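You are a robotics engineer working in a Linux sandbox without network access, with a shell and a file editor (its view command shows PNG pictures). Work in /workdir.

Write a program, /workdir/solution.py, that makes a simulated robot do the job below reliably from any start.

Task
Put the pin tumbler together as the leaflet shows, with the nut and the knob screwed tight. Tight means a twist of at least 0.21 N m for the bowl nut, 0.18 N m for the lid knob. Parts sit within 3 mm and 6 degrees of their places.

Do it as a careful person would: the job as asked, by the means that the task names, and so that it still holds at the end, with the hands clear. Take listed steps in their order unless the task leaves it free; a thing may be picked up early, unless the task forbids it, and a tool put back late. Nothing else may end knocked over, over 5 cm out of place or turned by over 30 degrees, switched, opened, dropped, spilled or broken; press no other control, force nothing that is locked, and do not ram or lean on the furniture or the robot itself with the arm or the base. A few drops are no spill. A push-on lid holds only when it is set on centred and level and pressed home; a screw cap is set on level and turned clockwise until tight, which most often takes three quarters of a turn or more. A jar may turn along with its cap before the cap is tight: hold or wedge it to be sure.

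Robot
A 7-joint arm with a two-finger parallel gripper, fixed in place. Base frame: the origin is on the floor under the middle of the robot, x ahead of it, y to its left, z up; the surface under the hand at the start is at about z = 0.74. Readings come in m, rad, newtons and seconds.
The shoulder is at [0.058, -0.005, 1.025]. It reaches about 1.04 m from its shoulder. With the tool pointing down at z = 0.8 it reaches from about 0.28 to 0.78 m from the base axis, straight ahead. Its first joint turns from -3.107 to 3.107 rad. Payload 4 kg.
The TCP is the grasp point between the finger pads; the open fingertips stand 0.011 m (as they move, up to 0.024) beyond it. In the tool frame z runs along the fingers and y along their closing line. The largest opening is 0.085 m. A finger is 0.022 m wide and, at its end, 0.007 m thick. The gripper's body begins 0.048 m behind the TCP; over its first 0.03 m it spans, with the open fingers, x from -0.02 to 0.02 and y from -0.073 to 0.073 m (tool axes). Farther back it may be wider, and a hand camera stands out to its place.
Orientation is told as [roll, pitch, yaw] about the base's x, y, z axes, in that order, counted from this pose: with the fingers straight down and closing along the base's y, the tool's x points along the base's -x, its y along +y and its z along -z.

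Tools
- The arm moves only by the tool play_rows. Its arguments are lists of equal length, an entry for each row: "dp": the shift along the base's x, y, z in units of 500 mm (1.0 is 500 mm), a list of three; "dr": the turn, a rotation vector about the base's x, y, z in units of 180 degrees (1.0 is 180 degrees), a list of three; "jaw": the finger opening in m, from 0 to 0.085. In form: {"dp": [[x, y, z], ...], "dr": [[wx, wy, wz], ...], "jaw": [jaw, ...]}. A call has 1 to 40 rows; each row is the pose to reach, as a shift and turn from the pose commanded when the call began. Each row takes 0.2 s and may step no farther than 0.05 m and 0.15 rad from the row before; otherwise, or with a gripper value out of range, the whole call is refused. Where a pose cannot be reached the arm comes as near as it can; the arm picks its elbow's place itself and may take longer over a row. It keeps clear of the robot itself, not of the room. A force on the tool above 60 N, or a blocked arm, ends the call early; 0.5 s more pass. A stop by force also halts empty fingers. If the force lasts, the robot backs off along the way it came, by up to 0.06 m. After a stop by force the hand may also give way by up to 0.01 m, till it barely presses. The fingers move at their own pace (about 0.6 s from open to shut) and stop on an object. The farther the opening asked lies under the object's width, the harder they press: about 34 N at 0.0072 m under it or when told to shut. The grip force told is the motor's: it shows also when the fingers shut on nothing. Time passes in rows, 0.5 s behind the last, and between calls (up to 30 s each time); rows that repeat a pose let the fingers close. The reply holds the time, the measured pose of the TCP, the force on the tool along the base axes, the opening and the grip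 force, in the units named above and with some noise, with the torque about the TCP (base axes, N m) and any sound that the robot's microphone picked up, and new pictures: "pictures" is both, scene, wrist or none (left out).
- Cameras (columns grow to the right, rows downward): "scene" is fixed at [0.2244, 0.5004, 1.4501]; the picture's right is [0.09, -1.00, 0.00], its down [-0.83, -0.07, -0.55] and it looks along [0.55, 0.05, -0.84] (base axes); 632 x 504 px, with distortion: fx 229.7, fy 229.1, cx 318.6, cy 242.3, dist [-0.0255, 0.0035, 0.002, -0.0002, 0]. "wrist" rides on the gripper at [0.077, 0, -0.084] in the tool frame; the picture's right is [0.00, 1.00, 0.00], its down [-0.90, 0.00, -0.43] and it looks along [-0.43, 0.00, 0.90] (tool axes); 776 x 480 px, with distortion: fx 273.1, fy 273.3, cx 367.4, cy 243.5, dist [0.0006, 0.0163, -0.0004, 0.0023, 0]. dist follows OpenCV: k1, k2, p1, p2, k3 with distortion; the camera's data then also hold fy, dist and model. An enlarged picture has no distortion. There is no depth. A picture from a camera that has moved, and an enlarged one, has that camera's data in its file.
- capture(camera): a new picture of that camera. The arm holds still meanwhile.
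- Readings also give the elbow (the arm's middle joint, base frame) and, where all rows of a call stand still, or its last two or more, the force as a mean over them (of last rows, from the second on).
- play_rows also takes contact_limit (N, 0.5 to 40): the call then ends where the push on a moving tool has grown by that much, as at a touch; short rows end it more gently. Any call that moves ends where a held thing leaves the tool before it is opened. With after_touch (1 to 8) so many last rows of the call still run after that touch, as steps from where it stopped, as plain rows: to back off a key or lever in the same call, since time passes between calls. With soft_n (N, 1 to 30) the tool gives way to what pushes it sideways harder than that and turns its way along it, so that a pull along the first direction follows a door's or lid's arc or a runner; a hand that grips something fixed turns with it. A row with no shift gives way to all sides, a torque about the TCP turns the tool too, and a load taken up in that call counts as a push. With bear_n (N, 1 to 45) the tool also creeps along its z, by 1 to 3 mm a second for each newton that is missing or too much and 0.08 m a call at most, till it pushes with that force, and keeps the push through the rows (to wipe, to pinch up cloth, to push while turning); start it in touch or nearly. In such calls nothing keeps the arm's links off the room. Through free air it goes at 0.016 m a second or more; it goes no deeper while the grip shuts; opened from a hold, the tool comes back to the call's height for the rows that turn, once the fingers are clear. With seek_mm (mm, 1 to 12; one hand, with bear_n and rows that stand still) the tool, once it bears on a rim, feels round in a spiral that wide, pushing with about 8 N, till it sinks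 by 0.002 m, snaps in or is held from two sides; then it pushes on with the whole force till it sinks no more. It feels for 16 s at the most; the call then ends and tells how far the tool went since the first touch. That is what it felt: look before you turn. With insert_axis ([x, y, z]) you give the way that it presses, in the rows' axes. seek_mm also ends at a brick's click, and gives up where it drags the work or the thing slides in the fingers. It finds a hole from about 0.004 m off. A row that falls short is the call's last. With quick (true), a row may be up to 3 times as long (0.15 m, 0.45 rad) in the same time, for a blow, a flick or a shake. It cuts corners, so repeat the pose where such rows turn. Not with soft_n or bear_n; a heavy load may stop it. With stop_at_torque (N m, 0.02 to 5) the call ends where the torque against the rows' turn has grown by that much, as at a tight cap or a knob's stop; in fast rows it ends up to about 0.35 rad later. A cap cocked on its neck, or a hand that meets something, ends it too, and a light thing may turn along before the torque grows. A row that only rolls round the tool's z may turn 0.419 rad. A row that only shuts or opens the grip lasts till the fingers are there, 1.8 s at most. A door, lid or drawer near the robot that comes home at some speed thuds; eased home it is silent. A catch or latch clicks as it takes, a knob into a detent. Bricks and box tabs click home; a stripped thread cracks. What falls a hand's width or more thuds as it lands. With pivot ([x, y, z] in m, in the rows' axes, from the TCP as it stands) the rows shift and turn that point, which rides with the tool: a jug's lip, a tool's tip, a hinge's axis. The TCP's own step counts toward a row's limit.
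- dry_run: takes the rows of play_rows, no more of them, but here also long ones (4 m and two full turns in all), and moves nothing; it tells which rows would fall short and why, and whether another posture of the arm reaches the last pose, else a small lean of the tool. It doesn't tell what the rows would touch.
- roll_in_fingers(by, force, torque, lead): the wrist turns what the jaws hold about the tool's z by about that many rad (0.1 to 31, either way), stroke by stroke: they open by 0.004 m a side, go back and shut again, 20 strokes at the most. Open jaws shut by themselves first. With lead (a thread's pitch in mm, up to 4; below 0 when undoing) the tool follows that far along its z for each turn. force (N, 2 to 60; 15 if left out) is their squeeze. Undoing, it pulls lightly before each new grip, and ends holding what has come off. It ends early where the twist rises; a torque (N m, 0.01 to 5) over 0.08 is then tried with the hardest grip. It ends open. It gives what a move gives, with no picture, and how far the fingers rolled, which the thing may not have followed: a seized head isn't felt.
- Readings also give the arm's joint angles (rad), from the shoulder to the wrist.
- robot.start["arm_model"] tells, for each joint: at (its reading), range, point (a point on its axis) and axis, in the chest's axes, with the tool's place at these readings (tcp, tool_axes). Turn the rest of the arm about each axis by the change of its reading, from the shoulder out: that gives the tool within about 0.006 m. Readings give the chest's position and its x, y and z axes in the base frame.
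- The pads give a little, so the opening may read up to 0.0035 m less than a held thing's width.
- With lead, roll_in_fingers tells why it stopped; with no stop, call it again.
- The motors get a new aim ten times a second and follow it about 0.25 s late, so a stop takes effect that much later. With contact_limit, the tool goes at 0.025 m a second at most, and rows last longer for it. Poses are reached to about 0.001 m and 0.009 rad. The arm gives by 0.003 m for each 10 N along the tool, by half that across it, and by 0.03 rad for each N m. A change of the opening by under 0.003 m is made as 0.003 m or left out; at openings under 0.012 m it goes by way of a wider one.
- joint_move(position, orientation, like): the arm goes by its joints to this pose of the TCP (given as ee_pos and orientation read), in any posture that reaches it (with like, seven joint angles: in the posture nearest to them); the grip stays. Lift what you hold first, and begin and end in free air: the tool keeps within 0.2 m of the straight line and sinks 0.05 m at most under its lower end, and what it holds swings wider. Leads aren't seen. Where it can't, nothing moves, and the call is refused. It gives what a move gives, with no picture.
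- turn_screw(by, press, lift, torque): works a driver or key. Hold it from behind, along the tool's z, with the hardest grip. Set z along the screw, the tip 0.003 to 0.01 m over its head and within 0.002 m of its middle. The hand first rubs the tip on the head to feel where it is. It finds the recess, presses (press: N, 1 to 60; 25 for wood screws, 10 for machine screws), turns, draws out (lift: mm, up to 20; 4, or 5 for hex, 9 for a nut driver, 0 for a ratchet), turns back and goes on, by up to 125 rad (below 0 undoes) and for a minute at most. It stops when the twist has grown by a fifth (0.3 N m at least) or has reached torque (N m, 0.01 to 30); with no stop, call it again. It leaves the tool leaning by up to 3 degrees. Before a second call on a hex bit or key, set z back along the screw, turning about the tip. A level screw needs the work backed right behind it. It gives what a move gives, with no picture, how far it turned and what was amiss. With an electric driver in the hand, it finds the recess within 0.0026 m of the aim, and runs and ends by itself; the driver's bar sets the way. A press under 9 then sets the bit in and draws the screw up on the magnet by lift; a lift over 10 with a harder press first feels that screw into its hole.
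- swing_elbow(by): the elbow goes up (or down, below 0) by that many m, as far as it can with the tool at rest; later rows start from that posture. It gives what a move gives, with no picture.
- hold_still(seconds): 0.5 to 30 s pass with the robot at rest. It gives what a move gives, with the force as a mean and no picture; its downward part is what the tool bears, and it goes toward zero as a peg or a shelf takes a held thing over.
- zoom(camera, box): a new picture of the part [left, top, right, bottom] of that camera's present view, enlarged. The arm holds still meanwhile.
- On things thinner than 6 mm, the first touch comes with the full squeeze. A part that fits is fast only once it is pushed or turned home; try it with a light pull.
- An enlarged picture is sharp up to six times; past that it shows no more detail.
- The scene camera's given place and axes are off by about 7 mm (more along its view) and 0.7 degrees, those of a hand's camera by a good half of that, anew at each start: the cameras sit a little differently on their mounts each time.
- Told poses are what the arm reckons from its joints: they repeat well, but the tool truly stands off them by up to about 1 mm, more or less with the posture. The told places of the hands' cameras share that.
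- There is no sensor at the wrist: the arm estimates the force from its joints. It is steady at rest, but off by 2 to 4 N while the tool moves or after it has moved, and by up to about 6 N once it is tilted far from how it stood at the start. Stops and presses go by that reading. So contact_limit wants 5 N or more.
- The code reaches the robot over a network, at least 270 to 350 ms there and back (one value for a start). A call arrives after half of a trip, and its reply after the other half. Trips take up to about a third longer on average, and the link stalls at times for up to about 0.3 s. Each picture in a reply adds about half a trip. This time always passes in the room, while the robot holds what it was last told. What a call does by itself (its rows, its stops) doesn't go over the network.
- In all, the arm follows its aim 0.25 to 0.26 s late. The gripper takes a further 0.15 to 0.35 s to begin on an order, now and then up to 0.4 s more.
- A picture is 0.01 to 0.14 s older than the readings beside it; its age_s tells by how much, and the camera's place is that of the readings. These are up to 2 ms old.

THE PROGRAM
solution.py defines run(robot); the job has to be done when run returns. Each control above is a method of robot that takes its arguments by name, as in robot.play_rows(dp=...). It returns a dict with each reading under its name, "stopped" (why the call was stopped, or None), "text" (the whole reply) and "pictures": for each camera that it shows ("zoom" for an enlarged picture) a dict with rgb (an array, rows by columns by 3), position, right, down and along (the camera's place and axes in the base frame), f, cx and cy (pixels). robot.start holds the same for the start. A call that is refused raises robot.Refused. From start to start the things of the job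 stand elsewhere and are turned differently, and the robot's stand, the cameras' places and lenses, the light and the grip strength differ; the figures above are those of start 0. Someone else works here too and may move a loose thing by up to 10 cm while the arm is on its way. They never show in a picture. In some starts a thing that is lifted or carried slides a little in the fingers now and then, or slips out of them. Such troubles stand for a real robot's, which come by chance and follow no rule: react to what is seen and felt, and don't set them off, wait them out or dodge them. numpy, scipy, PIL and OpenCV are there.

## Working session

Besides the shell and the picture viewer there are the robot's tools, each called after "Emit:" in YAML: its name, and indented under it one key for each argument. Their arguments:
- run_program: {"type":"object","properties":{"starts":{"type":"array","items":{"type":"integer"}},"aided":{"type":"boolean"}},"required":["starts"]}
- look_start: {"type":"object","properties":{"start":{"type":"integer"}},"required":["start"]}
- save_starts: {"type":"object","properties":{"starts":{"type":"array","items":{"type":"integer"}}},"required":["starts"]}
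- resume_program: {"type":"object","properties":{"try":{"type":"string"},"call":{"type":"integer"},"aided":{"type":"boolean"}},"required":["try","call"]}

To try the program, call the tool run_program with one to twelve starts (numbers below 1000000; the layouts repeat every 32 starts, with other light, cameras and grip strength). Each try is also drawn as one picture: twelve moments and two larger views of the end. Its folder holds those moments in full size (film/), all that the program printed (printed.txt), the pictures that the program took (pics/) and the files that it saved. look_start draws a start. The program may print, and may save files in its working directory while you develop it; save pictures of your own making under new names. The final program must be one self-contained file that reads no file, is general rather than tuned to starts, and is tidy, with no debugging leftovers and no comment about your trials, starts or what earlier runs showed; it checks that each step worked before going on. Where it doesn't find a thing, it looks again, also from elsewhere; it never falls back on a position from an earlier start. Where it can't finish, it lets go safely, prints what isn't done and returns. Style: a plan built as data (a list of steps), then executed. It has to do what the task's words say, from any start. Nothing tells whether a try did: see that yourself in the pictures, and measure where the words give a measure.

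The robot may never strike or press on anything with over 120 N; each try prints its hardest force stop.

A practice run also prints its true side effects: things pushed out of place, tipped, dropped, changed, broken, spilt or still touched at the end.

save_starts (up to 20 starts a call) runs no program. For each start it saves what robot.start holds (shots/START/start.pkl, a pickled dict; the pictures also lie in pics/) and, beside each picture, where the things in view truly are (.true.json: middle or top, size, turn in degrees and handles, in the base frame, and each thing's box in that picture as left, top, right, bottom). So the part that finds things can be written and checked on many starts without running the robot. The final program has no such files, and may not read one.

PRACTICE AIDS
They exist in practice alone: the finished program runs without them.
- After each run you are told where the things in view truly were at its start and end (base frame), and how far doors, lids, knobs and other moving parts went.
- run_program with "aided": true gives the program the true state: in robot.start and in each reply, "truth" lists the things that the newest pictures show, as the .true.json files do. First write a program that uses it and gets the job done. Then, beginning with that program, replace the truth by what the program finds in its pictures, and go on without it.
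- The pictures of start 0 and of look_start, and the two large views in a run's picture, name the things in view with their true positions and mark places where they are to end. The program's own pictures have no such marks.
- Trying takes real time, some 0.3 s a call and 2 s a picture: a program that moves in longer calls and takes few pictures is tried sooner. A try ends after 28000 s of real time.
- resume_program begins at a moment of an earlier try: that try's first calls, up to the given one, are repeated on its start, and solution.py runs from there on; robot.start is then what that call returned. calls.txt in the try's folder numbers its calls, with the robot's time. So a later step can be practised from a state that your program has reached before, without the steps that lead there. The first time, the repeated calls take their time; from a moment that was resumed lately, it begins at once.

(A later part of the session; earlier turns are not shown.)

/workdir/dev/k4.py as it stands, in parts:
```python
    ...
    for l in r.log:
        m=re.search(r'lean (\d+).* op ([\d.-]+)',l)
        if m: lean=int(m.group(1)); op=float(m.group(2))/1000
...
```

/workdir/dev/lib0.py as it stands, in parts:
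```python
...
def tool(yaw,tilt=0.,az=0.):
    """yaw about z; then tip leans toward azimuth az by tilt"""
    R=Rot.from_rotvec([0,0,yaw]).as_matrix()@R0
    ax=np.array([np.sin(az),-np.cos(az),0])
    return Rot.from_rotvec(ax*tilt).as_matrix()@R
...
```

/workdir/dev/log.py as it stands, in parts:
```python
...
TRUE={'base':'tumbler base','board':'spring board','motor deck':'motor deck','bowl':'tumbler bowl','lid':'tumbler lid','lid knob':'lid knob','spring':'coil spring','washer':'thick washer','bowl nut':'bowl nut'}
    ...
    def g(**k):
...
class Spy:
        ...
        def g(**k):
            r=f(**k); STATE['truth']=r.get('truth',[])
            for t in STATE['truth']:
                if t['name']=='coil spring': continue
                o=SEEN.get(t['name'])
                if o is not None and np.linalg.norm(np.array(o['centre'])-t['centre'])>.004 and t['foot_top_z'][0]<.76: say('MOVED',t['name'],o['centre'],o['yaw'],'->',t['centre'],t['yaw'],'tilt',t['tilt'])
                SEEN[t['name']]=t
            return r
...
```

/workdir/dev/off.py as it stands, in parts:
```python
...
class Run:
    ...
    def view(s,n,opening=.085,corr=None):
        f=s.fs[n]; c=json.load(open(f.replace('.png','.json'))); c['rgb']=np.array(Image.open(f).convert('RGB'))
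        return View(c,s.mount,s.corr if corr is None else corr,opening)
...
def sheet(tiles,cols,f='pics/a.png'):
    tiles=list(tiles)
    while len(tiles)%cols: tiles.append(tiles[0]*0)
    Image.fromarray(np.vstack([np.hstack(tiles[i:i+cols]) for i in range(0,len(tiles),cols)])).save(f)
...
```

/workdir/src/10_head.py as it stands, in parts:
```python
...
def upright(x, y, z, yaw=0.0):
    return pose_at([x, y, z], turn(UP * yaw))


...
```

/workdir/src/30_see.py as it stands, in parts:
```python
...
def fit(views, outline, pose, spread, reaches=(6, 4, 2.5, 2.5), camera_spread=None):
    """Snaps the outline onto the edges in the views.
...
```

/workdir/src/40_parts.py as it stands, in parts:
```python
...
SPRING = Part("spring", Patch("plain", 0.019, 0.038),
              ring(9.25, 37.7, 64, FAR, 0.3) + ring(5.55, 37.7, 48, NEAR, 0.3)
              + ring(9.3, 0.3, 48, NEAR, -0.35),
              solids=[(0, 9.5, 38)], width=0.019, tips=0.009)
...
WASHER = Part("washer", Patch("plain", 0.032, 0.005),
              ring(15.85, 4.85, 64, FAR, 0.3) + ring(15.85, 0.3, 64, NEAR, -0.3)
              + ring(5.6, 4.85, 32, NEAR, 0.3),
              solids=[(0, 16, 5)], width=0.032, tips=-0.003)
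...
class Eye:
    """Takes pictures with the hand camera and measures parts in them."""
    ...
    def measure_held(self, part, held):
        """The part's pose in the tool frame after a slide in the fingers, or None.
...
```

```bash
cd /workdir && awk '/STEP put washer/{f=1} /STEP put nut/{f=0} f' runs/025_start137/log.txt | cut -c1-230 | head -130
```

```text
 281.0 STEP put washer
 283.7    arm [608.8 332.7 996.1] lean 1 tw -0.2 F [1.6, -0.1, -3.6] Tz -0.16 op 28.1 q [-0.4  0.3  1.6 -0.3] miss [ 0.   0.1 -0.2] 0.0 
 286.3    arm [652.2  62.3 996.2] lean 0 tw -0.6 F [-0.1, -0.2, -1.9] Tz -0.12 op 48.1 q [-0.2  0.1  1.5 -0.7] miss [-0.3 -0.2 -0. ] 0.4 
 288.7    arm [652.8  62.9 793.7] lean 0 tw -0.6 F [0.5, -0.8, -2.4] Tz 0.09 op 48.1 q [-0.2  0.2  1.  -0.7] miss [ 0.3  0.4 -0.1] 0.4 
 288.7  measure #60 washer q 0.95 [652.2  62.  754. ] yaw -43 tilt 0.0 off [-0.3 -0.5  0. ] TRUE [653  62] foot 754 yaw -43 tilt 0
 291.1    arm [652.1  61.8 772.7] lean 0 tw -0.6 F [-0.4, -0.5, -0.6] Tz -0.02 op 48.1 q [-0.2  0.2  0.9 -0.7] miss [-0.1 -0.2 -1.1] 0.3 
 293.3    arm [652.2  61.8 773.2] lean 0 tw -0.6 F [-0.5, -0.5, -0.5] Tz -0.02 op 30.7 q [-0.2  0.2  0.9 -0.7] miss [ 0.  -0.1 -0.3] 0.1 
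 293.3  measure #61 washer q 0.86 [651.5  61.7 754. ] yaw -43 tilt 0.0 off [-0.7 -0.3  0. ] TRUE [652  62] foot 754 yaw -43 tilt 2
 296.5    arm [652.4  62.3 996.3] lean 0 tw -0.6 F [1.6, -1.4, -3.5] Tz -0.07 op 30.7 q [-0.2  0.1  1.5 -0.7] miss [0.2 0.4 0.1] 0.2 
 300.3    arm [579.6 411.2 996.2] lean 0 tw -0.0 F [0.7, -1.9, -3.4] Tz -0.07 op 31.1 q [-0.4  0.3  1.8 -0.1] miss [-0.1  0.5 -0. ] 0.1 
 300.3  measure #62 bowl q 0.91 [579.6 409.8 832. ] yaw -16 tilt 0.0 off [-0.   0.2  0. ] TRUE [580 410] foot 832 yaw -133 tilt 0
 300.3  held #63 washer q 0.34 None TRUE [580 411] foot 1015 yaw 23 tilt 0
 302.8    arm [579.8 410.8 996.5] lean 0 tw -0.0 F [0.7, -2.0, -3.1] Tz -0.07 op 31.1 q [-0.4  0.3  1.8 -0.1] miss [ 0.1 -0.1  0.3] 0.1 
 304.3    arm [579.8 410.6 976.5] lean 0 tw -0.0 F [0.2, -0.3, -2.4] Tz -0.08 op 31.1 q [-0.4  0.3  1.7 -0.1] miss [ 0.1 -0.1  0.3] 0.1 
 304.3  held #64 washer q 0.31 None TRUE [580 411] foot 995 yaw 23 tilt 0
 306.1    arm [579.8 410.8 976.5] lean 0 tw -0.0 F [0.3, -0.3, -2.6] Tz -0.09 op 30.7 q [-0.4  0.3  1.7 -0.1] miss [0.1 0.1 0.2] 0.1 
 307.9    arm [579.2 410.3 968.7] lean 0 tw -0.0 F [0.7, -0.7, -1.2] Tz -0.14 op 31.1 q [-0.4  0.3  1.6 -0.1] miss [-0.5 -0.4 63.6] 0.1 stopped in row 5: the force on the tool changed by as much as was asked; the commanded pose no
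 307.9  held #65 washer q 0.30 None TRUE [580 411] foot 987 yaw 23 tilt 0
 309.7    arm [579.7 411.  969. ] lean 0 tw -0.0 F [0.9, -0.7, -1.1] Tz -0.18 op 30.7 q [-0.4  0.3  1.6 -0.1] miss [0.5 0.7 0.3] 0.0 
 311.2    arm [579.6 411.  968.9] lean 0 tw -0.0 F [0.3, -0.8, -1.1] Tz -0.20 op 31.1 q [-0.4  0.3  1.6 -0.1] miss [ 0.2  0.5 63.9] 0.3 stopped in row 3: the force on the tool changed by as much as was asked; the commanded pose no
 311.2  held #66 washer q 0.31 None TRUE [580 411] foot 987 yaw 23 tilt 1
 313.1    arm [579.6 410.9 968.9] lean 0 tw -0.0 F [0.5, -0.6, -1.3] Tz -0.19 op 30.7 q [-0.4  0.3  1.6 -0.1] miss [ 0.  -0.1  0. ] 0.0 
 314.1    arm [579.9 410.9 976.2] lean 0 tw -0.0 F [0.4, -1.0, -3.4] Tz -0.15 op 30.7 q [-0.4  0.3  1.7 -0.1] miss [ 0.3 -0.1 -0. ] 0.0 
 314.1  held #67 washer q 0.33 None TRUE [581 411] foot 994 yaw 23 tilt 1
 316.0    arm [579.9 410.8 975.9] lean 0 tw -0.0 F [0.3, -1.0, -3.2] Tz -0.15 op 30.7 q [-0.4  0.3  1.7 -0.1] miss [ 0.2 -0.1 -0.3] 0.0 
 317.0    arm [580.1 411.5 975.6] lean 0 tw -0.0 F [0.2, -1.2, -2.8] Tz -0.11 op 30.7 q [-0.4  0.3  1.7 -0.1] miss [-0.2  0.1 -0.5] 0.1 
 318.1    arm [580.2 411.4 975.9] lean 0 tw -0.0 F [0.3, -1.1, -2.6] Tz -0.14 op 30.7 q [-0.4  0.3  1.7 -0.1] miss [-0.4 -0.  -0.1] 0.0 
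 319.8    arm [580.1 411.4 968.8] lean 0 tw -0.0 F [0.2, -1.3, -1.4] Tz 0.01 op 30.7 q [-0.4  0.3  1.6 -0.1] miss [-0.4 -0.  63.6] 0.1 stopped in row 5: the force on the tool changed by as much as was asked; the commanded pose now
 319.8  held #68 washer q 0.29 None TRUE [581 412] foot 987 yaw 23 tilt 1
 321.7    arm [580.1 411.7 968.8] lean 0 tw -0.0 F [0.2, -1.2, -1.1] Tz 0.01 op 30.7 q [-0.4  0.3  1.6 -0.1] miss [0.  0.3 0. ] 0.1 
 323.2    arm [580.3 412.  968.9] lean 1 tw -0.0 F [0.5, -1.0, -1.2] Tz -0.05 op 30.7 q [-0.4  0.3  1.6 -0.1] miss [ 0.2  0.5 63.7] 0.4 stopped in row 3: the force on the tool changed by as much as was asked; the commanded pose no
 323.2  held #69 washer q 0.32 None TRUE [581 412] foot 987 yaw 23 tilt 1
 325.1    arm [580.2 411.5 969. ] lean 0 tw -0.0 F [-0.1, -1.1, 0.3] Tz -0.07 op 30.7 q [-0.4  0.3  1.6 -0.1] miss [-0.1 -0.5  0.1] 0.5 
 326.1    arm [580.2 410.9 975.6] lean 0 tw -0.0 F [0.8, -0.5, -2.9] Tz 0.00 op 30.7 q [-0.4  0.3  1.7 -0.1] miss [-0.1 -1.  -0.5] 0.4 
 326.1  held #70 washer q 0.29 None TRUE [581 411] foot 993 yaw 23 tilt 1
 327.9    arm [580.3 410.9 975.5] lean 0 tw -0.0 F [0.8, -0.5, -3.0] Tz 0.00 op 30.7 q [-0.4  0.3  1.7 -0.1] miss [ 0.1 -0.7 -0.5] 0.3 
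 329.0    arm [579.2 410.3 976.8] lean 0 tw -0.0 F [1.4, -0.2, -2.9] Tz -0.09 op 30.7 q [-0.4  0.3  1.7 -0.1] miss [0.5 0.4 0.6] 0.3 
 329.0  held #71 washer q 0.31 None TRUE [580 411] foot 995 yaw 23 tilt 1
 330.9    arm [579.2 410.4 976.4] lean 0 tw -0.0 F [1.3, -0.2, -3.0] Tz -0.09 op 30.7 q [-0.4  0.3  1.7 -0.1] miss [0.4 0.4 0. ] 0.2 
 331.9    arm [578.6 409.6 976.9] lean 0 tw -0.0 F [1.2, 0.0, -2.8] Tz -0.17 op 30.7 q [-0.4  0.3  1.7 -0.1] miss [-0.  -0.2  0.5] 0.2 
 333.7    arm [578.5 409.9 968.9] lean 0 tw -0.0 F [0.3, 0.4, -1.3] Tz -0.01 op 30.7 q [-0.4  0.3  1.6 -0.1] miss [-0.1  0.2 64.1] 0.1 stopped in row 5: the force on the tool changed by as much as was asked; the commanded pose now
 333.7  held #72 washer q 0.28 None TRUE [579 410] foot 987 yaw 23 tilt 1
 335.6    arm [578.5 410.  968.9] lean 0 tw -0.0 F [0.4, 0.4, -1.5] Tz -0.01 op 30.7 q [-0.4  0.3  1.6 -0.1] miss [0.  0.1 0. ] 0.0 
 337.1    arm [578.4 410.3 968.9] lean 0 tw -0.0 F [0.3, 0.7, -1.8] Tz -0.06 op 30.7 q [-0.4  0.3  1.6 -0.1] miss [-0.1  0.4 63.7] 0.4 stopped in row 3: the force on the tool changed by as much as was asked; the commanded pose now
 337.1  held #73 washer q 0.31 None TRUE [579 410] foot 987 yaw 23 tilt 1
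 339.0    arm [578.9 409.9 968.9] lean 0 tw -0.0 F [0.3, 1.5, -0.7] Tz 0.00 op 30.7 q [-0.4  0.3  1.6 -0.1] miss [ 0.5 -0.4  0. ] 0.5 
 340.0    arm [578.1 409.8 975.9] lean 0 tw -0.0 F [0.9, -0.1, -3.2] Tz -0.12 op 30.7 q [-0.4  0.3  1.7 -0.1] miss [-0.5 -0.4 -0.3] 0.3 
 340.0  held #74 washer q 0.30 None TRUE [579 410] foot 994 yaw 23 tilt 1
 341.9    arm [578.2 409.8 975.9] lean 0 tw -0.0 F [0.9, -0.1, -3.2] Tz -0.13 op 30.7 q [-0.4  0.3  1.7 -0.1] miss [-0.2 -0.3 -0.2] 0.2 
 342.9    arm [579.3 411.1 976.5] lean 0 tw -0.0 F [0.8, 0.0, -2.8] Tz 0.01 op 30.7 q [-0.4  0.3  1.7 -0.1] miss [ 0.4 -0.7  0.3] 0.2 
 342.9  held #75 washer q 0.28 None TRUE [580 411] foot 994 yaw 23 tilt 1
 344.8    arm [579.2 411.1 976.2] lean 0 tw -0.0 F [0.8, 0.0, -3.0] Tz -0.03 op 30.7 q [-0.4  0.3  1.7 -0.1] miss [ 0.2 -0.5 -0.1] 0.2 
 345.9    arm [578.9 412.6 976.6] lean 0 tw -0.0 F [0.6, -0.4, -2.5] Tz 0.04 op 30.7 q [-0.4  0.3  1.7 -0.1] miss [0.  0.7 0.3] 0.1 
 346.9    arm [579.2 410.7 976. ] lean 0 tw -0.0 F [0.6, 0.4, -2.2] Tz -0.06 op 30.7 q [-0.4  0.3  1.7 -0.1] miss [ 0.3 -0.8 -0.4] 0.1 
 347.9    arm [578.2 411.7 976.2] lean 0 tw -0.0 F [0.6, 0.1, -2.5] Tz -0.07 op 30.3 q [-0.4  0.3  1.7 -0.1] miss [-0.6 -0.3 -0.1] 0.1 
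 349.8    arm [579.1 412.1 968.5] lean 0 tw -0.0 F [-0.3, -0.9, -0.6] Tz -0.01 op 30.3 q [-0.4  0.3  1.6 -0.1] miss [ 0.5  0.2 63.3] 0.4 stopped in row 5: the force on the tool changed by as much as was asked; the commanded pose n
 349.8  held #76 washer q 0.31 None TRUE [580 412] foot 987 yaw 23 tilt 2
 351.6    arm [579.2 412.3 968.5] lean 0 tw -0.0 F [-0.6, -1.0, -0.7] Tz -0.07 op 30.3 q [-0.4  0.3  1.7 -0.1] miss [0.1 0.2 0. ] 0.6 
 353.2    arm [579.1 412.3 968.4] lean 0 tw -0.0 F [-0.8, -1.4, -1.3] Tz -0.07 op 30.3 q [-0.4  0.3  1.7 -0.1] miss [-0.   0.1 63.2] 0.4 stopped in row 4: the force on the tool changed by as much as was asked; the commanded pose n
 353.2  held #77 washer q 0.34 None TRUE [580 413] foot 986 yaw 23 tilt 2
 355.1    arm [579.1 412.3 968.4] lean 0 tw -0.0 F [-0.8, -1.2, -1.2] Tz -0.07 op 30.3 q [-0.4  0.3  1.7 -0.1] miss [0. 0. 0.] 0.0 
 356.1    arm [578.2 412.4 976.2] lean 0 tw -0.0 F [-0.2, -1.5, -3.9] Tz -0.13 op 30.3 q [-0.4  0.3  1.7 -0.1] miss [-0.9  0.1  0. ] 0.0 
 356.1  held #78 washer q 0.33 None TRUE [580 412] foot 994 yaw 23 tilt 2
 358.0    arm [578.7 412.1 976.1] lean 0 tw -0.0 F [-0.6, -1.4, -3.7] Tz -0.02 op 30.3 q [-0.4  0.3  1.7 -0.1] miss [-0.1 -0.2 -0.1] 0.0 
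 359.1    arm [580.6 408.9 976.1] lean 0 tw -0.0 F [-1.0, -0.9, -3.2] Tz -0.07 op 30.3 q [-0.4  0.3  1.7 -0.1] miss [ 0.1 -0.8 -0.1] 0.3 
 359.1  held #79 washer q 0.33 None TRUE [581 409] foot 994 yaw 23 tilt 2
 360.9    arm [580.4 408.9 976.1] lean 0 tw -0.0 F [-1.1, -1.0, -3.1] Tz -0.07 op 30.3 q [-0.4  0.3  1.7 -0.1] miss [-0.1 -0.6 -0.1] 0.2 
 362.0    arm [580.9 410.  975.7] lean 0 tw -0.0 F [-0.7, -0.8, -2.8] Tz -0.07 op 30.3 q [-0.4  0.3  1.7 -0.1] miss [ 0.4  0.2 -0.4] 0.1 
 363.0    arm [580.  410.2 976.3] lean 0 tw -0.0 F [-0.5, -1.1, -2.8] Tz -0.04 op 30.3 q [-0.4  0.3  1.7 -0.1] miss [-0.3  0.6  0.3] 0.1 
 364.1    arm [580.4 409.  976.4] lean 0 tw -0.0 F [-0.6, -0.4, -3.0] Tz 0.02 op 30.3 q [-0.4  0.3  1.7 -0.1] miss [-0.1 -0.4  0.3] 0.1 
 366.0    arm [580.2 410.3 969.5] lean 0 tw -0.0 F [0.5, -0.8, -2.3] Tz -0.01 op 30.3 q [-0.4  0.3  1.6 -0.1] miss [-0.3  1.  64.5] 0.2 stopped in row 5: the force on the tool changed by as much as was asked; the commanded pose no
 366.0  held #80 washer q 0.27 None TRUE [581 410] foot 987 yaw 23 tilt 2
 367.9    arm [580.9 408.5 971.8] lean 0 tw -0.0 F [0.5, 0.2, -0.8] Tz -0.10 op 27.4 q [-0.4  0.3  1.6 -0.1] miss [ 0.7 -1.8  2.3] 0.1 
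 369.4    arm [580.5 407.9 972.1] lean 0 tw -0.0 F [0.2, 0.0, -2.0] Tz -0.01 op 26.6 q [-0.4  0.3  1.6 -0.1] miss [-0.4 -0.6 66.9] 0.3 stopped in row 4: the force on the tool changed by as much as was asked; the commanded pose now
 369.4  held #81 washer q 0.38 None TRUE [582 408] foot 987 yaw 24 tilt 27
 371.3    arm [580.5 409.7 971.2] lean 0 tw -0.0 F [0.8, 0.1, -3.4] Tz -0.03 op 26.6 q [-0.4  0.3  1.6 -0.1] miss [ 0.   1.8 -0.9] 0.2 
 372.4    arm [580.6 409.8 976.8] lean 0 tw -0.0 F [1.1, 0.1, -3.4] Tz -0.07 op 26.6 q [-0.4  0.3  1.7 -0.1] miss [0.1 0.1 0.6] 0.1 
 372.4 TROUBLE the washer does not go down to its place
 373.8    arm [580.2 409.3 996.6] lean 0 tw -0.0 F [2.4, -0.7, -2.7] Tz -0.03 op 26.6 q [-0.4  0.3  1.7 -0.1] miss [-0.3 -0.4  0.3] 0.1 
 377.4    arm [653.6  61.7 996.4] lean 0 tw -0.6 F [0.8, -0.1, -2.6] Tz -0.04 op 26.6 q [-0.2  0.1  1.5 -0.7] miss [ 0.4 -0.9  0.2] 0.4 
 379.7    arm [653.2  62.7 792.3] lean 0 tw -0.6 F [0.2, -0.7, -1.5] Tz -0.03 op 26.6 q [-0.1  0.1  1.  -0.7] miss [ 0.   0.1 -0.9] 0.3 
 382.0    arm [653.7  63.9 777.7] lean 0 tw -0.6 F [0.9, 0.1, -2.7] Tz -0.08 op 26.6 q [-0.1  0.1  1.  -0.7] miss [ 0.5  1.2 25.9] 0.2 stopped in row 7: the force on the tool changed by as much as was asked; the commanded pose now
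 383.8    arm [653.6  62.7 777.7] lean 0 tw -0.6 F [1.4, -0.4, -3.4] Tz -0.02 op 48.8 q [-0.1  0.1  0.9 -0.7] miss [-0.1 -1.2  0. ] 0.1 
 385.3    arm [653.5  62.5 797.8] lean 0 tw -0.6 F [0.9, -1.2, -4.6] Tz -0.07 op 48.8 q [-0.1  0.1  1.  -0.7] miss [-0.2 -1.   0.1] 0.1 
 387.7    arm [652.8  62.5 996.9] lean 0 tw -0.6 F [0.8, -1.5, -2.7] Tz 0.02 op 48.8 q [-0.1  0.1  1.5 -0.6] miss [-0.8 -0.7  0.6] 0.1 
 391.6    arm [ 553.   389.  1030.9] lean 25 tw -0.0 F [1.1, -2.7, -3.9] Tz 0.17 op 85.1 q [-0.4  0.3  0.9 -0.2] miss [-0.4  0.   0.4] 0.3 
 391.6 MOVED thick washer [0.582, 0.408, 0.998] 24.0 -> [0.658, 0.062, 0.758] -88.0 tilt 31
 391.6  measure #82 bowl q 1.00 [579.3 409.9 832. ] yaw -16 tilt 0.0 off [-0.3  0.3  0. ] TRUE [580 410] foot 832 yaw -133 tilt 0
 391.6  SEARCH #84 washer at [653.   63.9 758.5]
 395.9    arm [ 580.4  -39.4 1030.4] lean 25 tw 0.0 F [1.1, 1.2, -3.5] Tz -0.07 op 85.1 q [-0.2  0.1  0.7 -0.1] miss [-0.4 -1.  -0.1] 0.4 
 398.6    arm [ 560.2  148.4 1029.8] lean 25 tw -0.0 F [2.1, -2.3, -2.8] Tz 0.07 op 85.1 q [-0.3  0.2  0.7 -0.1] miss [-0.4 -0.1 -0.7] 0.4 
 398.6  SIGHT washer q 1.00 [656.4  61.9 756.9] yaw 0 tilt 31.2 mid [657.7  61.9 759. ] TRUE [658  62] foot 747 yaw -88 tilt 31
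 405.2    arm [667.7  62.1 809.1] lean 19 tw -0.1 F [0.7, -0.5, -0.4] Tz -0.08 op 48.5 q [-0.2  0.1  1.8 -0.1] miss [ 0.1  0.1 -0.7] 0.4 
 406.3    arm [668.2  61.8 800.9] lean 20 tw -0.1 F [1.4, -1.1, -0.9] Tz -0.20 op 48.5 q [-0.2  0.1  1.8 -0.1] miss [ 0.6 -0.2  0.9] 0.2 
 406.3  measure #85 washer q 0.89 [657.2  61.6 756.8] yaw 0 tilt 31.2 off [ 0.7 -0.3 -0.1] TRUE [658  62] foot 747 yaw -88 tilt 31
 408.9    arm [668.1  61.8 779.2] lean 20 tw -0.1 F [0.6, -1.5, -0.8] Tz -0.05 op 48.5 q [-0.2  0.1  1.7 -0.1] miss [-0.3  0.1 -0.7] 0.2 
 411.3    arm [670.   61.7 783.9] lean 19 tw -0.1 F [1.6, 0.3, -2.3] Tz 0.04 op 0.0 q [-0.2  0.1  1.7 -0.1] miss [ 1.7 -0.   4.2] 0.5 stopped in row 2: the held thing left the tool; the commanded pose is now the measured one
 413.1    arm [670.1  61.7 783.7] lean 19 tw -0.1 F [1.5, -0.2, -3.0] Tz -0.06 op 48.1 q [-0.2  0.1  1.7 -0.1] miss [ 0.1  0.  -0.2] 0.0 
 413.1 TROUBLE the fingers have missed the washer
 415.8    arm [669.9  61.3 999.4] lean 10 tw -0.1 F [1.0, 0.0, -2.6] Tz -0.12 op 48.1 q [-0.2  0.1  1.9 -0.1] miss [-0.1 -0.4  0.6] 0.3 
 419.0    arm [ 552.9  389.  1030.8] lean 25 tw 0.0 F [1.9, -1.4, -3.5] Tz 0.13 op 84.7 q [-0.4  0.3  0.9 -0.2] miss [-0.5  0.   0.3] 0.2 
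 419.0 MOVED thick washer [0.658, 0.062, 0.758] -88.0 -> [0.652, 0.083, 0.754] -76.0 tilt 13
 419.0  measure #86 bowl q 1.00 [579.3 409.9 832. ] yaw -16 tilt 0.0 off [-0.3  0.3  0. ] TRUE [580 410] foot 832 yaw -133 tilt 0
 419.0  SEARCH #88 washer at [657.2  61.6 756.8]
 423.3    arm [ 584.7  -40.8 1030.9] lean 25 tw -0.0 F [1.1, -0.7, -3.1] Tz -0.08 op 84.7 q [-0.1  0.   0.7 -0. ] miss [ 0.3 -0.4  0.4] 0.3 
 426.1    arm [ 564.9  147.2 1030. ] lean 25 tw -0.0 F [1.6, -1.0, -1.5] Tz 0.11 op 84.7 q [-0.2  0.1  0.7 -0.1] miss [-0.2  0.6 -0.5] 0.2 
 426.1  SIGHT washer q 0.97 [651.5  81.5 752.1] yaw 0 tilt 12.4 mid [651.5  82.  754.5] TRUE [652  83] foot 747 yaw -76 tilt 13
 434.0    arm [651.4  86.5 808.6] lean 9 tw 1.5 F [0.5, -0.2, -0.5] Tz -0.02 op 48.1 q [-0.4  0.5  1.1  1.1] miss [ 0.1  0.3 -0.2] 0.3 
 435.4    arm [651.4  85.8 795.9] lean 9 tw 1.5 F [1.7, 0.3, -0.6] Tz -0.10 op 48.1 q [-0.4  0.5  1.1  1.1] miss [ 0.1 -0.4 -0.1] 0.3 
 435.4  measure #89 washer q 0.92 [651.9  82.1 752.1] yaw 0 tilt 12.4 off [ 0.4  0.6 -0. ] TRUE [652  83] foot 747 yaw -76 tilt 13
 437.8    arm [652.7  86.6 778. ] lean 10 tw 1.5 F [2.6, 0.3, 2.3] Tz -0.07 op 48.1 q [-0.4  0.5  1.1  1.1] miss [ 0.9 -0.2  2. ] 0.1 
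 440.0    arm [651.8  87.  775.8] lean 10 tw 1.5 F [1.6, 0.2, -2.4] Tz 0.02 op 31.1 q [-0.4  0.6  1.1  1. ] miss [-0.9  0.4 -2.2] 0.3 
 440.0  measure #90 washer q 0.73 [652.3  81.7 752.1] yaw 0 tilt 12.4 off [ 0.4 -0.4 -0. ] TRUE [652  83] foot 748 yaw -75 tilt 13
 443.4    arm [651.8  86.9 998.8] lean 10 tw 1.5 F [1.7, -1.6, -3.0] Tz -0.03 op 31.1 q [-0.4  0.5  1.6  1.2] miss [ 0.  -0.1  0.6] 0.0 
 447.2    arm [579.  410.4 996.8] lean 3 tw -0.0 F [-0.1, -0.9, -1.8] Tz 0.06 op 31.1 q [-0.3  0.2  1.6 -0.1] miss [-0.3 -0.   0. ] 0.5 
 447.2  measure #91 bowl q 0.99 [579.3 409.8 832. ] yaw -16 tilt 0.0 off [-0.3  0.2  0. ] TRUE [580 410] foot 832 yaw -133 tilt 0
 447.2  held #92 washer q 0.76 [579.3 410.2 972.8] yaw -56 tilt 0.4 change(tool) [ 0.1  0.1 -0.4] [-0.  0.  0.] TRUE [580 411] foot 972 yaw -132 tilt 3
 449.9    arm [579.3 410.2 981.4] lean 3 tw -0.1 F [1.5, -0.8, -1.2] Tz -0.23 op 31.1 q [-0.3  0.2  1.6 -0.1] miss [ 0.1 -0.2  0.5] 0.4 
 449.9  held #93 washer q 0.73 [579.7 410.  957.6] yaw -56 tilt 0.4 change(tool) [ 0.1 -0.  -0.1] [ 0.  0. -0.] TRUE [580 411] foot 957 yaw -132 tilt 3
 455.1    arm [579.4 410.  918.3] lean 3 tw -0.1 F [0.7, -1.4, -0.3] Tz -0.01 op 31.1 q [-0.3  0.2  1.4 -0.2] miss [ 0.2 -0.4  8.8] 0.4 stopped in row 18: the force on the tool changed by as much as was asked; the commanded pose n
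 455.1  held #94 washer q 0.80 [579.9 410.  894.6] yaw -56 tilt 0.5 change(tool) [ 0.1 -0.1 -0.1] [-0. -0.  0.] TRUE [580 411] foot 894 yaw -132 tilt 3
 457.6    arm [579.4 410.2 918.3] lean 3 tw -0.1 F [0.4, -0.9, -1.0] Tz -0.04 op 48.5 q [-0.3  0.2  1.4 -0.2] miss [0.  0.2 0. ] 0.5 
 459.0    arm [579.1 409.7 938.1] lean 3 tw -0.1 F [0.5, -0.8, -3.2] Tz -0.05 op 48.5 q [-0.3  0.2  1.4 -0.2] miss [-0.3 -0.4 -0.2] 0.3 
 459.0  measure #95 washer q 0.81 [580.1 409.7 894. ] yaw -56 tilt 0.0 off [ 0.6 -0.3  0. ] TRUE [581 411] foot 894 yaw -131 tilt 0
```

```bash
cd /workdir && cat > dev/t1.py <<'E'
exec(open('dev/off.py').read())
r=Run('runs/025_start137')
T=[]
for n in (60,61,62,63,65,81):
    v=r.view(n); im=v.rgb; print(n,im.shape)
    k=480/max(im.shape[:2]); im=cv2.resize(im,None,fx=k,fy=k); t=np.zeros((480,480,3),np.uint8); t[:im.shape[0],:im.shape[1]]=im; T.append(t)
sheet(T,3)
E
python dev/t1.py
```

```text
60 (481, 776, 3)
61 (481, 776, 3)
62 (481, 776, 3)
63 (481, 776, 3)
65 (481, 776, 3)
81 (481, 776, 3)
```

View /workdir/pics/a.png

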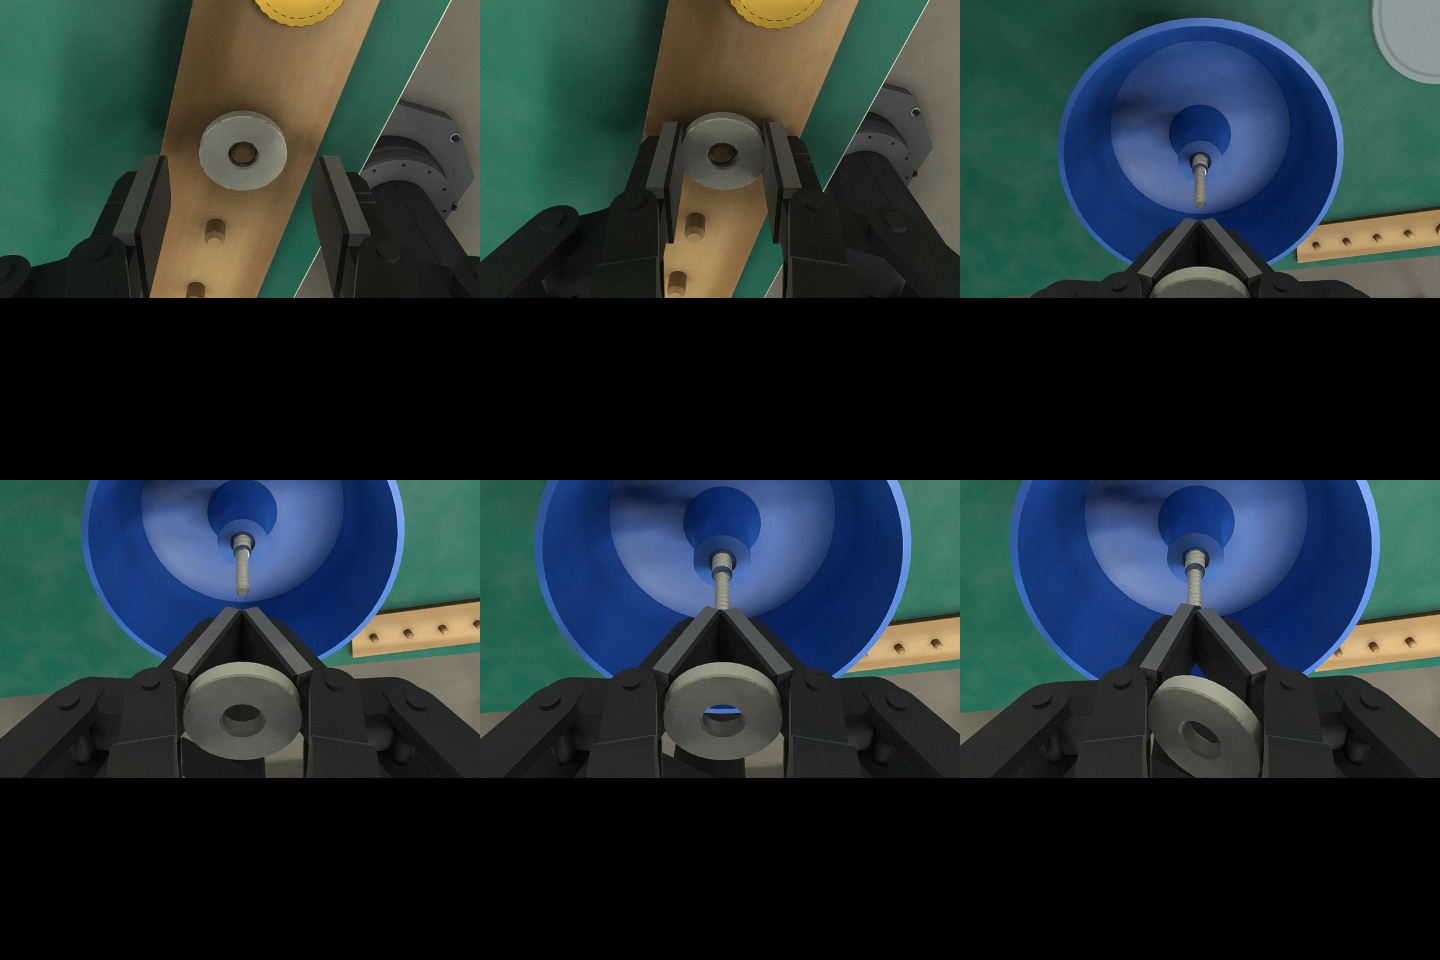

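```bash
cd /workdir && grep -H " held #.* None" runs/0{18,19,20,21,22,23,24,25}_*/log.txt | sed 's/runs\///; s/\/log.txt//' | awk '{print $1,$5,$6}' | sort | uniq -c; echo; for r in 018 019 020 021 022 023 024 025; do echo $r $(cat runs/${r}_*/log.txt 2>/dev/null | grep -c " held #") $(ls -d runs/${r}_* | wc -l); done; cat runs/025_start137/calls.txt | sed -n 125,140p | cut -c1-200
```

```text
      3 018_start1: washer q
      1 018_start3:1266.1 knob q
      1 018_start3:1270.2 knob q
      1 020_start0: spring q
      9 020_start10: spring q
      3 020_start13: spring q
      1 020_start6: spring q
      2 020_start8: spring q
      1 020_start9: spring q
      1 021_start12: spring q
      3 021_start14: spring q
      3 021_start3: spring q
      1 024_start111: spring q
     19 025_start137: washer q

018 112 4
019 40 8
020 171 8
021 97 8
022 374 12
023 392 12
024 404 12
025 390 12
125 225.0 s zoom
126 227.5 s play_rows
127 230.3 s play_rows
128 230.7 s zoom
129 233.4 s play_rows
130 233.8 s zoom
131 237.7 s play_rows
132 238.0 s zoom
133 240.6 s play_rows
134 242.6 s play_rows
135 243.0 s zoom
136 244.8 s play_rows
137 247.4 s play_rows
138 249.5 s play_rows
139 249.8 s zoom
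140 252.8 s play_rows
```

```bash
cd /workdir && for r in 024_start111 021_start12 021_start14 021_start3 020_start13; do echo == $r; grep -B2 -A3 " held #.* None" runs/$r/log.txt | cut -c1-200 | head -24; done
```

```text
== 024_start111
 189.7  held #44 spring q 0.70 [472.6 315.9 858.7] yaw -22 tilt 0.1 change(tool) [-0.6  0.1  0.5] [-0.  0.  0.] TRUE [472 316] foot 860 yaw -38 tilt 0
 192.5    arm [464.6 315.8 849.2] lean 34 tw -0.7 F [-0.7, 1.0, 0.9] Tz 0.05 op 18.7 q [ 0.7  0.2  0.2 -1.1] miss [-0.1 -0.1 -0.5] 0.1 
 192.5  held #45 spring q 0.55 None TRUE [473 316] foot 807 yaw -38 tilt 0
 194.3    arm [464.6 316.1 849.6] lean 34 tw -0.7 F [-0.5, 1.0, 0.8] Tz 0.05 op 18.7 q [ 0.7  0.2  0.2 -1.1] miss [-0.1  0.2  0. ] 0.1 
 196.6    arm [465.2 316.  831.9] lean 34 tw -0.7 F [-1.0, 0.1, 1.9] Tz 0.14 op 18.7 q [ 0.7  0.2  0.1 -1.1] miss [0.6 0.  7.2] 0.0 stopped in row 7: the force on the tool changed by as much as was as
 196.6  held #46 spring q 0.64 [474.  315.8 789.1] yaw -22 tilt 0.1 change(tool) [-0.1 -0.   0.1] [ 0.  0. -0.] TRUE [474 316] foot 790 yaw -38 tilt 0
== 021_start12
 316.2  held #63 spring q 0.67 [614.5 315.7 806.8] yaw -22 tilt 0.1 change(tool) [-0.3  0.   0.3] [ 0.  0. -0.] TRUE [614 316] foot 807 yaw -46 tilt 0
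 319.0    arm [605.9 316.5 832.5] lean 34 tw -0.6 F [-2.0, 2.3, 0.3] Tz -0.10 op 18.4 q [ 0.1  0.9  0.4 -1.6] miss [0.4 0.1 8. ] 0.1 stopped in row 7: the force on the tool changed by as much as was a
 319.0  held #64 spring q 0.53 None TRUE [614 316] foot 790 yaw -48 tilt 4
 320.8    arm [606.  316.5 832.5] lean 34 tw -0.6 F [-1.9, 2.5, -0.3] Tz -0.10 op 18.4 q [ 0.1  0.9  0.4 -1.6] miss [0.1 0.  0. ] 0.0 
 322.4    arm [606.  316.5 832.6] lean 34 tw -0.6 F [-1.8, 2.4, -0.3] Tz -0.09 op 35.6 q [ 0.1  0.9  0.4 -1.6] miss [0.1 0.  0.1] 0.0 
 324.0    arm [605.6 316.5 873.3] lean 34 tw -0.6 F [-1.5, 1.0, -1.5] Tz -0.16 op 35.6 q [ 0.   0.9  0.5 -1.5] miss [-0.4  0.  -0.2] 0.2 
== 021_start14
 503.8    arm [570.1 282.  900.8] lean 34 tw -0.6 F [2.1, 0.2, 0.6] Tz -0.08 op 18.9 q [ 0.6  0.2  0.4 -1. ] miss [-0.7 -0.  -0.7] 0.3 
 503.8  measure #73 base q 0.82 [578.4 339.7 740. ] yaw 0 tilt 0.0 off [-0.6 -0.1  0. ] TRUE [580 340] foot 740 yaw -45 tilt 0
 503.8  held #74 spring q 0.58 None TRUE [580 281] foot 860 yaw -46 tilt 0
 506.0    arm [570.5 282.  900.9] lean 34 tw -0.6 F [2.0, 0.6, 0.6] Tz -0.13 op 18.9 q [ 0.6  0.2  0.4 -1. ] miss [-0.1 -0.  -0.4] 0.2 
 507.8    arm [570.7 281.3 847.6] lean 34 tw -0.6 F [0.9, 0.4, 0.8] Tz 0.17 op 18.9 q [ 0.6  0.2  0.3 -1.1] miss [-0.1 -0.7 -0.9] 0.3 
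 507.8  held #75 spring q 0.71 [579.1 279.9 805. ] yaw -16 tilt 0.3 change(tool) [-0.6 -0.2  0.8] [-0.  0.  0.] TRUE [580 280] foot 807 yaw -46 tilt 0
 509.2    arm [570.8 281.9 849.2] lean 35 tw -0.6 F [1.8, 0.6, -0.4] Tz -0.10 op 18.9 q [ 0.6  0.2  0.3 -1.1] miss [ 0.   0.1 -0.3] 0.3 
 509.2  held #76 spring q 0.54 None TRUE [580 280] foot 808 yaw -46 tilt 0
 511.0    arm [570.9 281.8 849.2] lean 35 tw -0.6 F [1.8, 0.6, -0.3] Tz -0.10 op 18.9 q [ 0.6  0.2  0.3 -1.1] miss [ 0.1 -0.  -0.2] 0.2 
 513.3    arm [570.7 281.4 831. ] lean 35 tw -0.6 F [0.1, -0.1, 1.3] Tz 0.04 op 18.9 q [ 0.6  0.2  0.2 -1.1] miss [-0.1 -0.4  6.4] 0.2 stopped in row 7: the force on the tool changed by as much as was
 513.3  held #77 spring q 0.54 None TRUE [580 280] foot 790 yaw -46 tilt 0
 515.0    arm [570.8 281.5 831. ] lean 35 tw -0.6 F [0.3, 0.0, 0.8] Tz 0.04 op 18.9 q [ 0.6  0.2  0.2 -1.1] miss [0.1 0.1 0. ] 0.0 
 516.5    arm [570.8 281.5 831. ] lean 35 tw -0.6 F [0.3, 0.1, 0.7] Tz 0.04 op 34.8 q [ 0.6  0.2  0.2 -1.1] miss [0.1 0.1 0. ] 0.0 
 518.1    arm [570.7 281.5 871.5] lean 35 tw -0.6 F [2.2, 0.7, -1.2] Tz -0.08 op 34.8 q [ 0.6  0.2  0.3 -1.1] miss [-0.1  0.  -0.5] 0.0 
== 021_start3
 316.8    arm [427.4 351.4 901.8] lean 34 tw -0.7 F [-1.1, -0.4, -0.1] Tz 0.15 op 18.9 q [ 1.3 -0.7  0.5 -0.3] miss [ 0.2  0.6 -0. ] 0.3 
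 316.8  measure #60 base q 0.80 [438.5 411.2 740. ] yaw -0 tilt 0.0 off [1.2 0.2 0. ] TRUE [438 410] foot 740 yaw -45 tilt 0
 316.8  held #61 spring q 0.53 None TRUE [437 351] foot 860 yaw -54 tilt 0
 319.3    arm [427.1 350.8 902. ] lean 34 tw -0.7 F [-1.4, -0.5, 0.1] Tz 0.14 op 18.9 q [ 1.3 -0.7  0.5 -0.3] miss [-0.2 -0.2  0.2] 0.2 
 321.1    arm [427.8 350.3 848.8] lean 34 tw -0.7 F [-1.4, -1.0, 0.6] Tz 0.04 op 18.9 q [ 1.1 -0.8  0.3 -0.2] miss [ 0.6 -0.5 -0. ] 0.1 
 321.1  held #62 spring q 0.58 None TRUE [438 350] foot 807 yaw -54 tilt 0
 323.1    arm [427.7 350.4 849.1] lean 34 tw -0.8 F [-1.2, -0.7, 0.8] Tz 0.02 op 18.9 q [ 1.1 -0.8  0.3 -0.2] miss [ 0.3 -0.3  0.3] 0.1 
 324.1    arm [427.7 350.4 849.1] lean 34 tw -0.8 F [-1.3, -0.9, 0.8] Tz 0.04 op 18.9 q [ 1.1 -0.8  0.3 -0.2] miss [ 0.5 -0.5  0.2] 0.0 
 325.2    arm [426.5 351.  848.9] lean 34 tw -0.8 F [-0.9, -0.8, 0.4] Tz 0.00 op 18.9 q [ 1.1 -0.8  0.3 -0.2] miss [-0.5 -0.  -0.1] 0.1 
 326.3    arm [427.7 351.5 849. ] lean 34 tw -0.8 F [-0.3, -0.5, 0.5] Tz 0.09 op 18.9 q [ 1.1 -0.8  0.3 -0.2] miss [0.3 0.6 0.1] 0.1 
 328.5    arm [428.1 351.  832.2] lean 34 tw -0.8 F [-1.6, -0.5, 1.7] Tz 0.16 op 18.9 q [ 1.  -0.9  0.3 -0.2] miss [ 0.6 -0.1  8.4] 0.1 stopped in row 7: the force on the tool changed by as much as wa
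 328.5  held #63 spring q 0.53 None TRUE [438 351] foot 790 yaw -54 tilt 0
 330.5    arm [427.8 350.6 832.2] lean 34 tw -0.8 F [0.6, -1.0, 1.0] Tz 0.16 op 18.9 q [ 1.  -0.9  0.3 -0.2] miss [-0.3 -0.4  0. ] 0.1 
 332.2    arm [427.2 350.9 831.6] lean 34 tw -0.8 F [-0.9, -0.8, 0.7] Tz 0.16 op 34.7 q [ 1.  -0.9  0.3 -0.2] miss [-0.8  0.  -0.6] 0.1 
 333.9    arm [427.1 351.4 872.8] lean 34 tw -0.8 F [-1.9, -1.2, 0.5] Tz 0.01 op 34.7 q [ 1.2 -0.8  0.4 -0.3] miss [-0.7  0.5 -0.2] 0.1 
== 020_start13
 588.6    arm [581.5 351.4 880.3] lean 0 tw -0.0 F [-0.7, -1.3, 2.2] Tz -0.06 op 18.7 q [ 0.9 -0.8  1.4  0.4] miss [ 0.4 -0.4 -0.9] 0.4 
 588.6  measure #80 base q 0.81 [580.2 410.4 740. ] yaw -0 tilt 0.0 off [-0.4 -0.3  0. ] TRUE [580 410] foot 740 yaw -45 tilt 0
 588.6  held #81 spring q 0.35 None TRUE [582 352] foot 824 yaw 57 tilt 179
 591.1    arm [581.5 351.3 880.7] lean 0 tw -0.0 F [-0.7, -1.3, 2.4] Tz -0.05 op 18.7 q [ 0.9 -0.8  1.4  0.4] miss [ 0.3 -0.4 -0.2] 0.2 
 592.8    arm [580.2 351.  845.8] lean 1 tw -0.0 F [-3.8, -2.7, 9.8] Tz -0.06 op 18.7 q [ 0.9 -0.8  1.3  0.4] miss [-0.9 -0.8  5.6] 0.5 
 592.8  held #82 spring q 0.35 None TRUE [580 351] foot 790 yaw 55 tilt 179
 594.6    arm [580.2 351.  845.8] lean 1 tw -0.0 F [-3.9, -2.6, 9.8] Tz -0.07 op 18.7 q [ 0.9 -0.8  1.3  0.4] miss [0. 0. 0.] 0.0 
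 596.1    arm [581.2 351.9 845.3] lean 0 tw -0.0 F [-6.0, -3.6, 14.7] Tz 0.11 op 18.7 q [ 0.9 -0.8  1.3  0.4] miss [0.1 0.1 5.1] 0.3 
 596.1  held #83 spring q 0.32 None TRUE [581 352] foot 790 yaw 54 tilt 178
 598.0    arm [581.9 352.1 844.2] lean 0 tw -0.0 F [-5.0, -2.7, 13.9] Tz 0.08 op 18.7 q [ 0.9 -0.8  1.3  0.4] miss [ 0.7  0.2 -1.1] 0.0 
 599.4    arm [582.1 352.6 841.6] lean 0 tw -0.0 F [-4.3, -3.7, 16.2] Tz 0.08 op 18.5 q [ 0.9 -0.8  1.3  0.4] miss [1.  0.8 1.4] 0.2 
 599.4  held #84 spring q 0.89 [581.7 352.2 791.6] yaw -28 tilt 0.1 change(tool) [ 0.  -0.1 16.8] [ 0. -0.  0.] TRUE [580 352] foot 790 yaw 51 tilt 178
```

```bash
cd /workdir && cat > dev/t2.py <<'E'
exec(open('dev/off.py').read())
class E: pass
for d in ('021_start14','021_start3','021_start12','024_start111','025_start137'):
    r=Run('runs/'+d); op=.085
    for l in r.log:
        m=re.search(r' op ([\d.-]+)',l)
        if m: op=float(m.group(1))/1000
        m=re.search(r' held #(\d+) (.*?) q ([\d.]+) None TRUE \[([^\]]*)\] foot (\d+)',l)
        if not m: continue
        n,name,q,xy,foot=m.groups(); t=np.array([*map(float,xy.split()),float(foot)])/1000
        part=replace({'spring':SPRING,'washer':WASHER}[name],least_fit=.3)
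        v=r.view(int(n),op); g=upright(*t)
        if name=='washer': g[2,3]-=.038
        e=E(); e.zoom=lambda *a:v; e.arm=E(); e.arm.pose=v.tool
        h=Eye.measure_held(e,part,np.linalg.inv(v.tool)@g)
        p=None if h is None else v.tool@h
        print(d,n,name,q,None if p is None else ((p[:3,3]-t)*1000,round(fit([v],part.outline,p,[1e-5]*3+[0]*3)[1],2)))
E
python dev/t2.py
```

```text
021_start14 74 spring 0.58 (array([-0.45, -0.11, -1.38]), np.float64(0.67))
021_start14 76 spring 0.54 (array([-0.26,  0.35,  0.17]), np.float64(0.58))
021_start14 77 spring 0.54 (array([-0.38,  0.17, -1.17]), np.float64(0.71))
021_start3 61 spring 0.53 (array([ 0.23,  0.31, -1.63]), np.float64(0.53))
021_start3 62 spring 0.58 (array([-0.1 ,  0.66,  1.22]), np.float64(0.57))
021_start3 63 spring 0.53 (array([0.02, 0.5 , 0.41]), np.float64(0.57))
021_start12 64 spring 0.53 (array([-0.52, -0.16,  1.43]), np.float64(0.51))
024_start111 45 spring 0.55 (array([ 0.63, -0.1 , -1.54]), np.float64(0.56))
025_start137 63 washer 0.34 (array([  0.08,  -0.1 , -40.42]), np.float64(0.32))
025_start137 64 washer 0.31 None
025_start137 65 washer 0.30 (array([  0.08,  -0.04, -39.27]), np.float64(0.34))
025_start137 66 washer 0.31 (array([ -0.03,   0.02, -39.84]), np.float64(0.32))
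025_start137 67 washer 0.33 (array([  0.02,  -0.05, -31.26]), np.float64(0.33))
025_start137 68 washer 0.29 None
025_start137 69 washer 0.32 None
025_start137 70 washer 0.29 (array([ -0.03,  -0.02, -38.22]), np.float64(0.28))
025_start137 71 washer 0.31 None
025_start137 72 washer 0.28 None
025_start137 73 washer 0.31 (array([  0.03,  -0.03, -39.33]), np.float64(0.3))
025_start137 74 washer 0.30 (array([  0.  ,  -0.01, -31.  ]), np.float64(0.34))
025_start137 75 washer 0.28 (array([  0.08,  -0.09, -30.87]), np.float64(0.34))
025_start137 76 washer 0.31 None
025_start137 77 washer 0.34 (array([ -0.06,   0.  , -23.51]), np.float64(0.32))
025_start137 78 washer 0.33 (array([  0.  ,  -0.04, -30.24]), np.float64(0.43))
025_start137 79 washer 0.33 (array([ -0.03,   0.03, -37.22]), np.float64(0.31))
025_start137 80 washer 0.27 (array([  0.07,  -0.03, -30.55]), np.float64(0.35))
025_start137 81 washer 0.38 (array([  0.11,  -0.11, -28.38]), np.float64(0.33))
```

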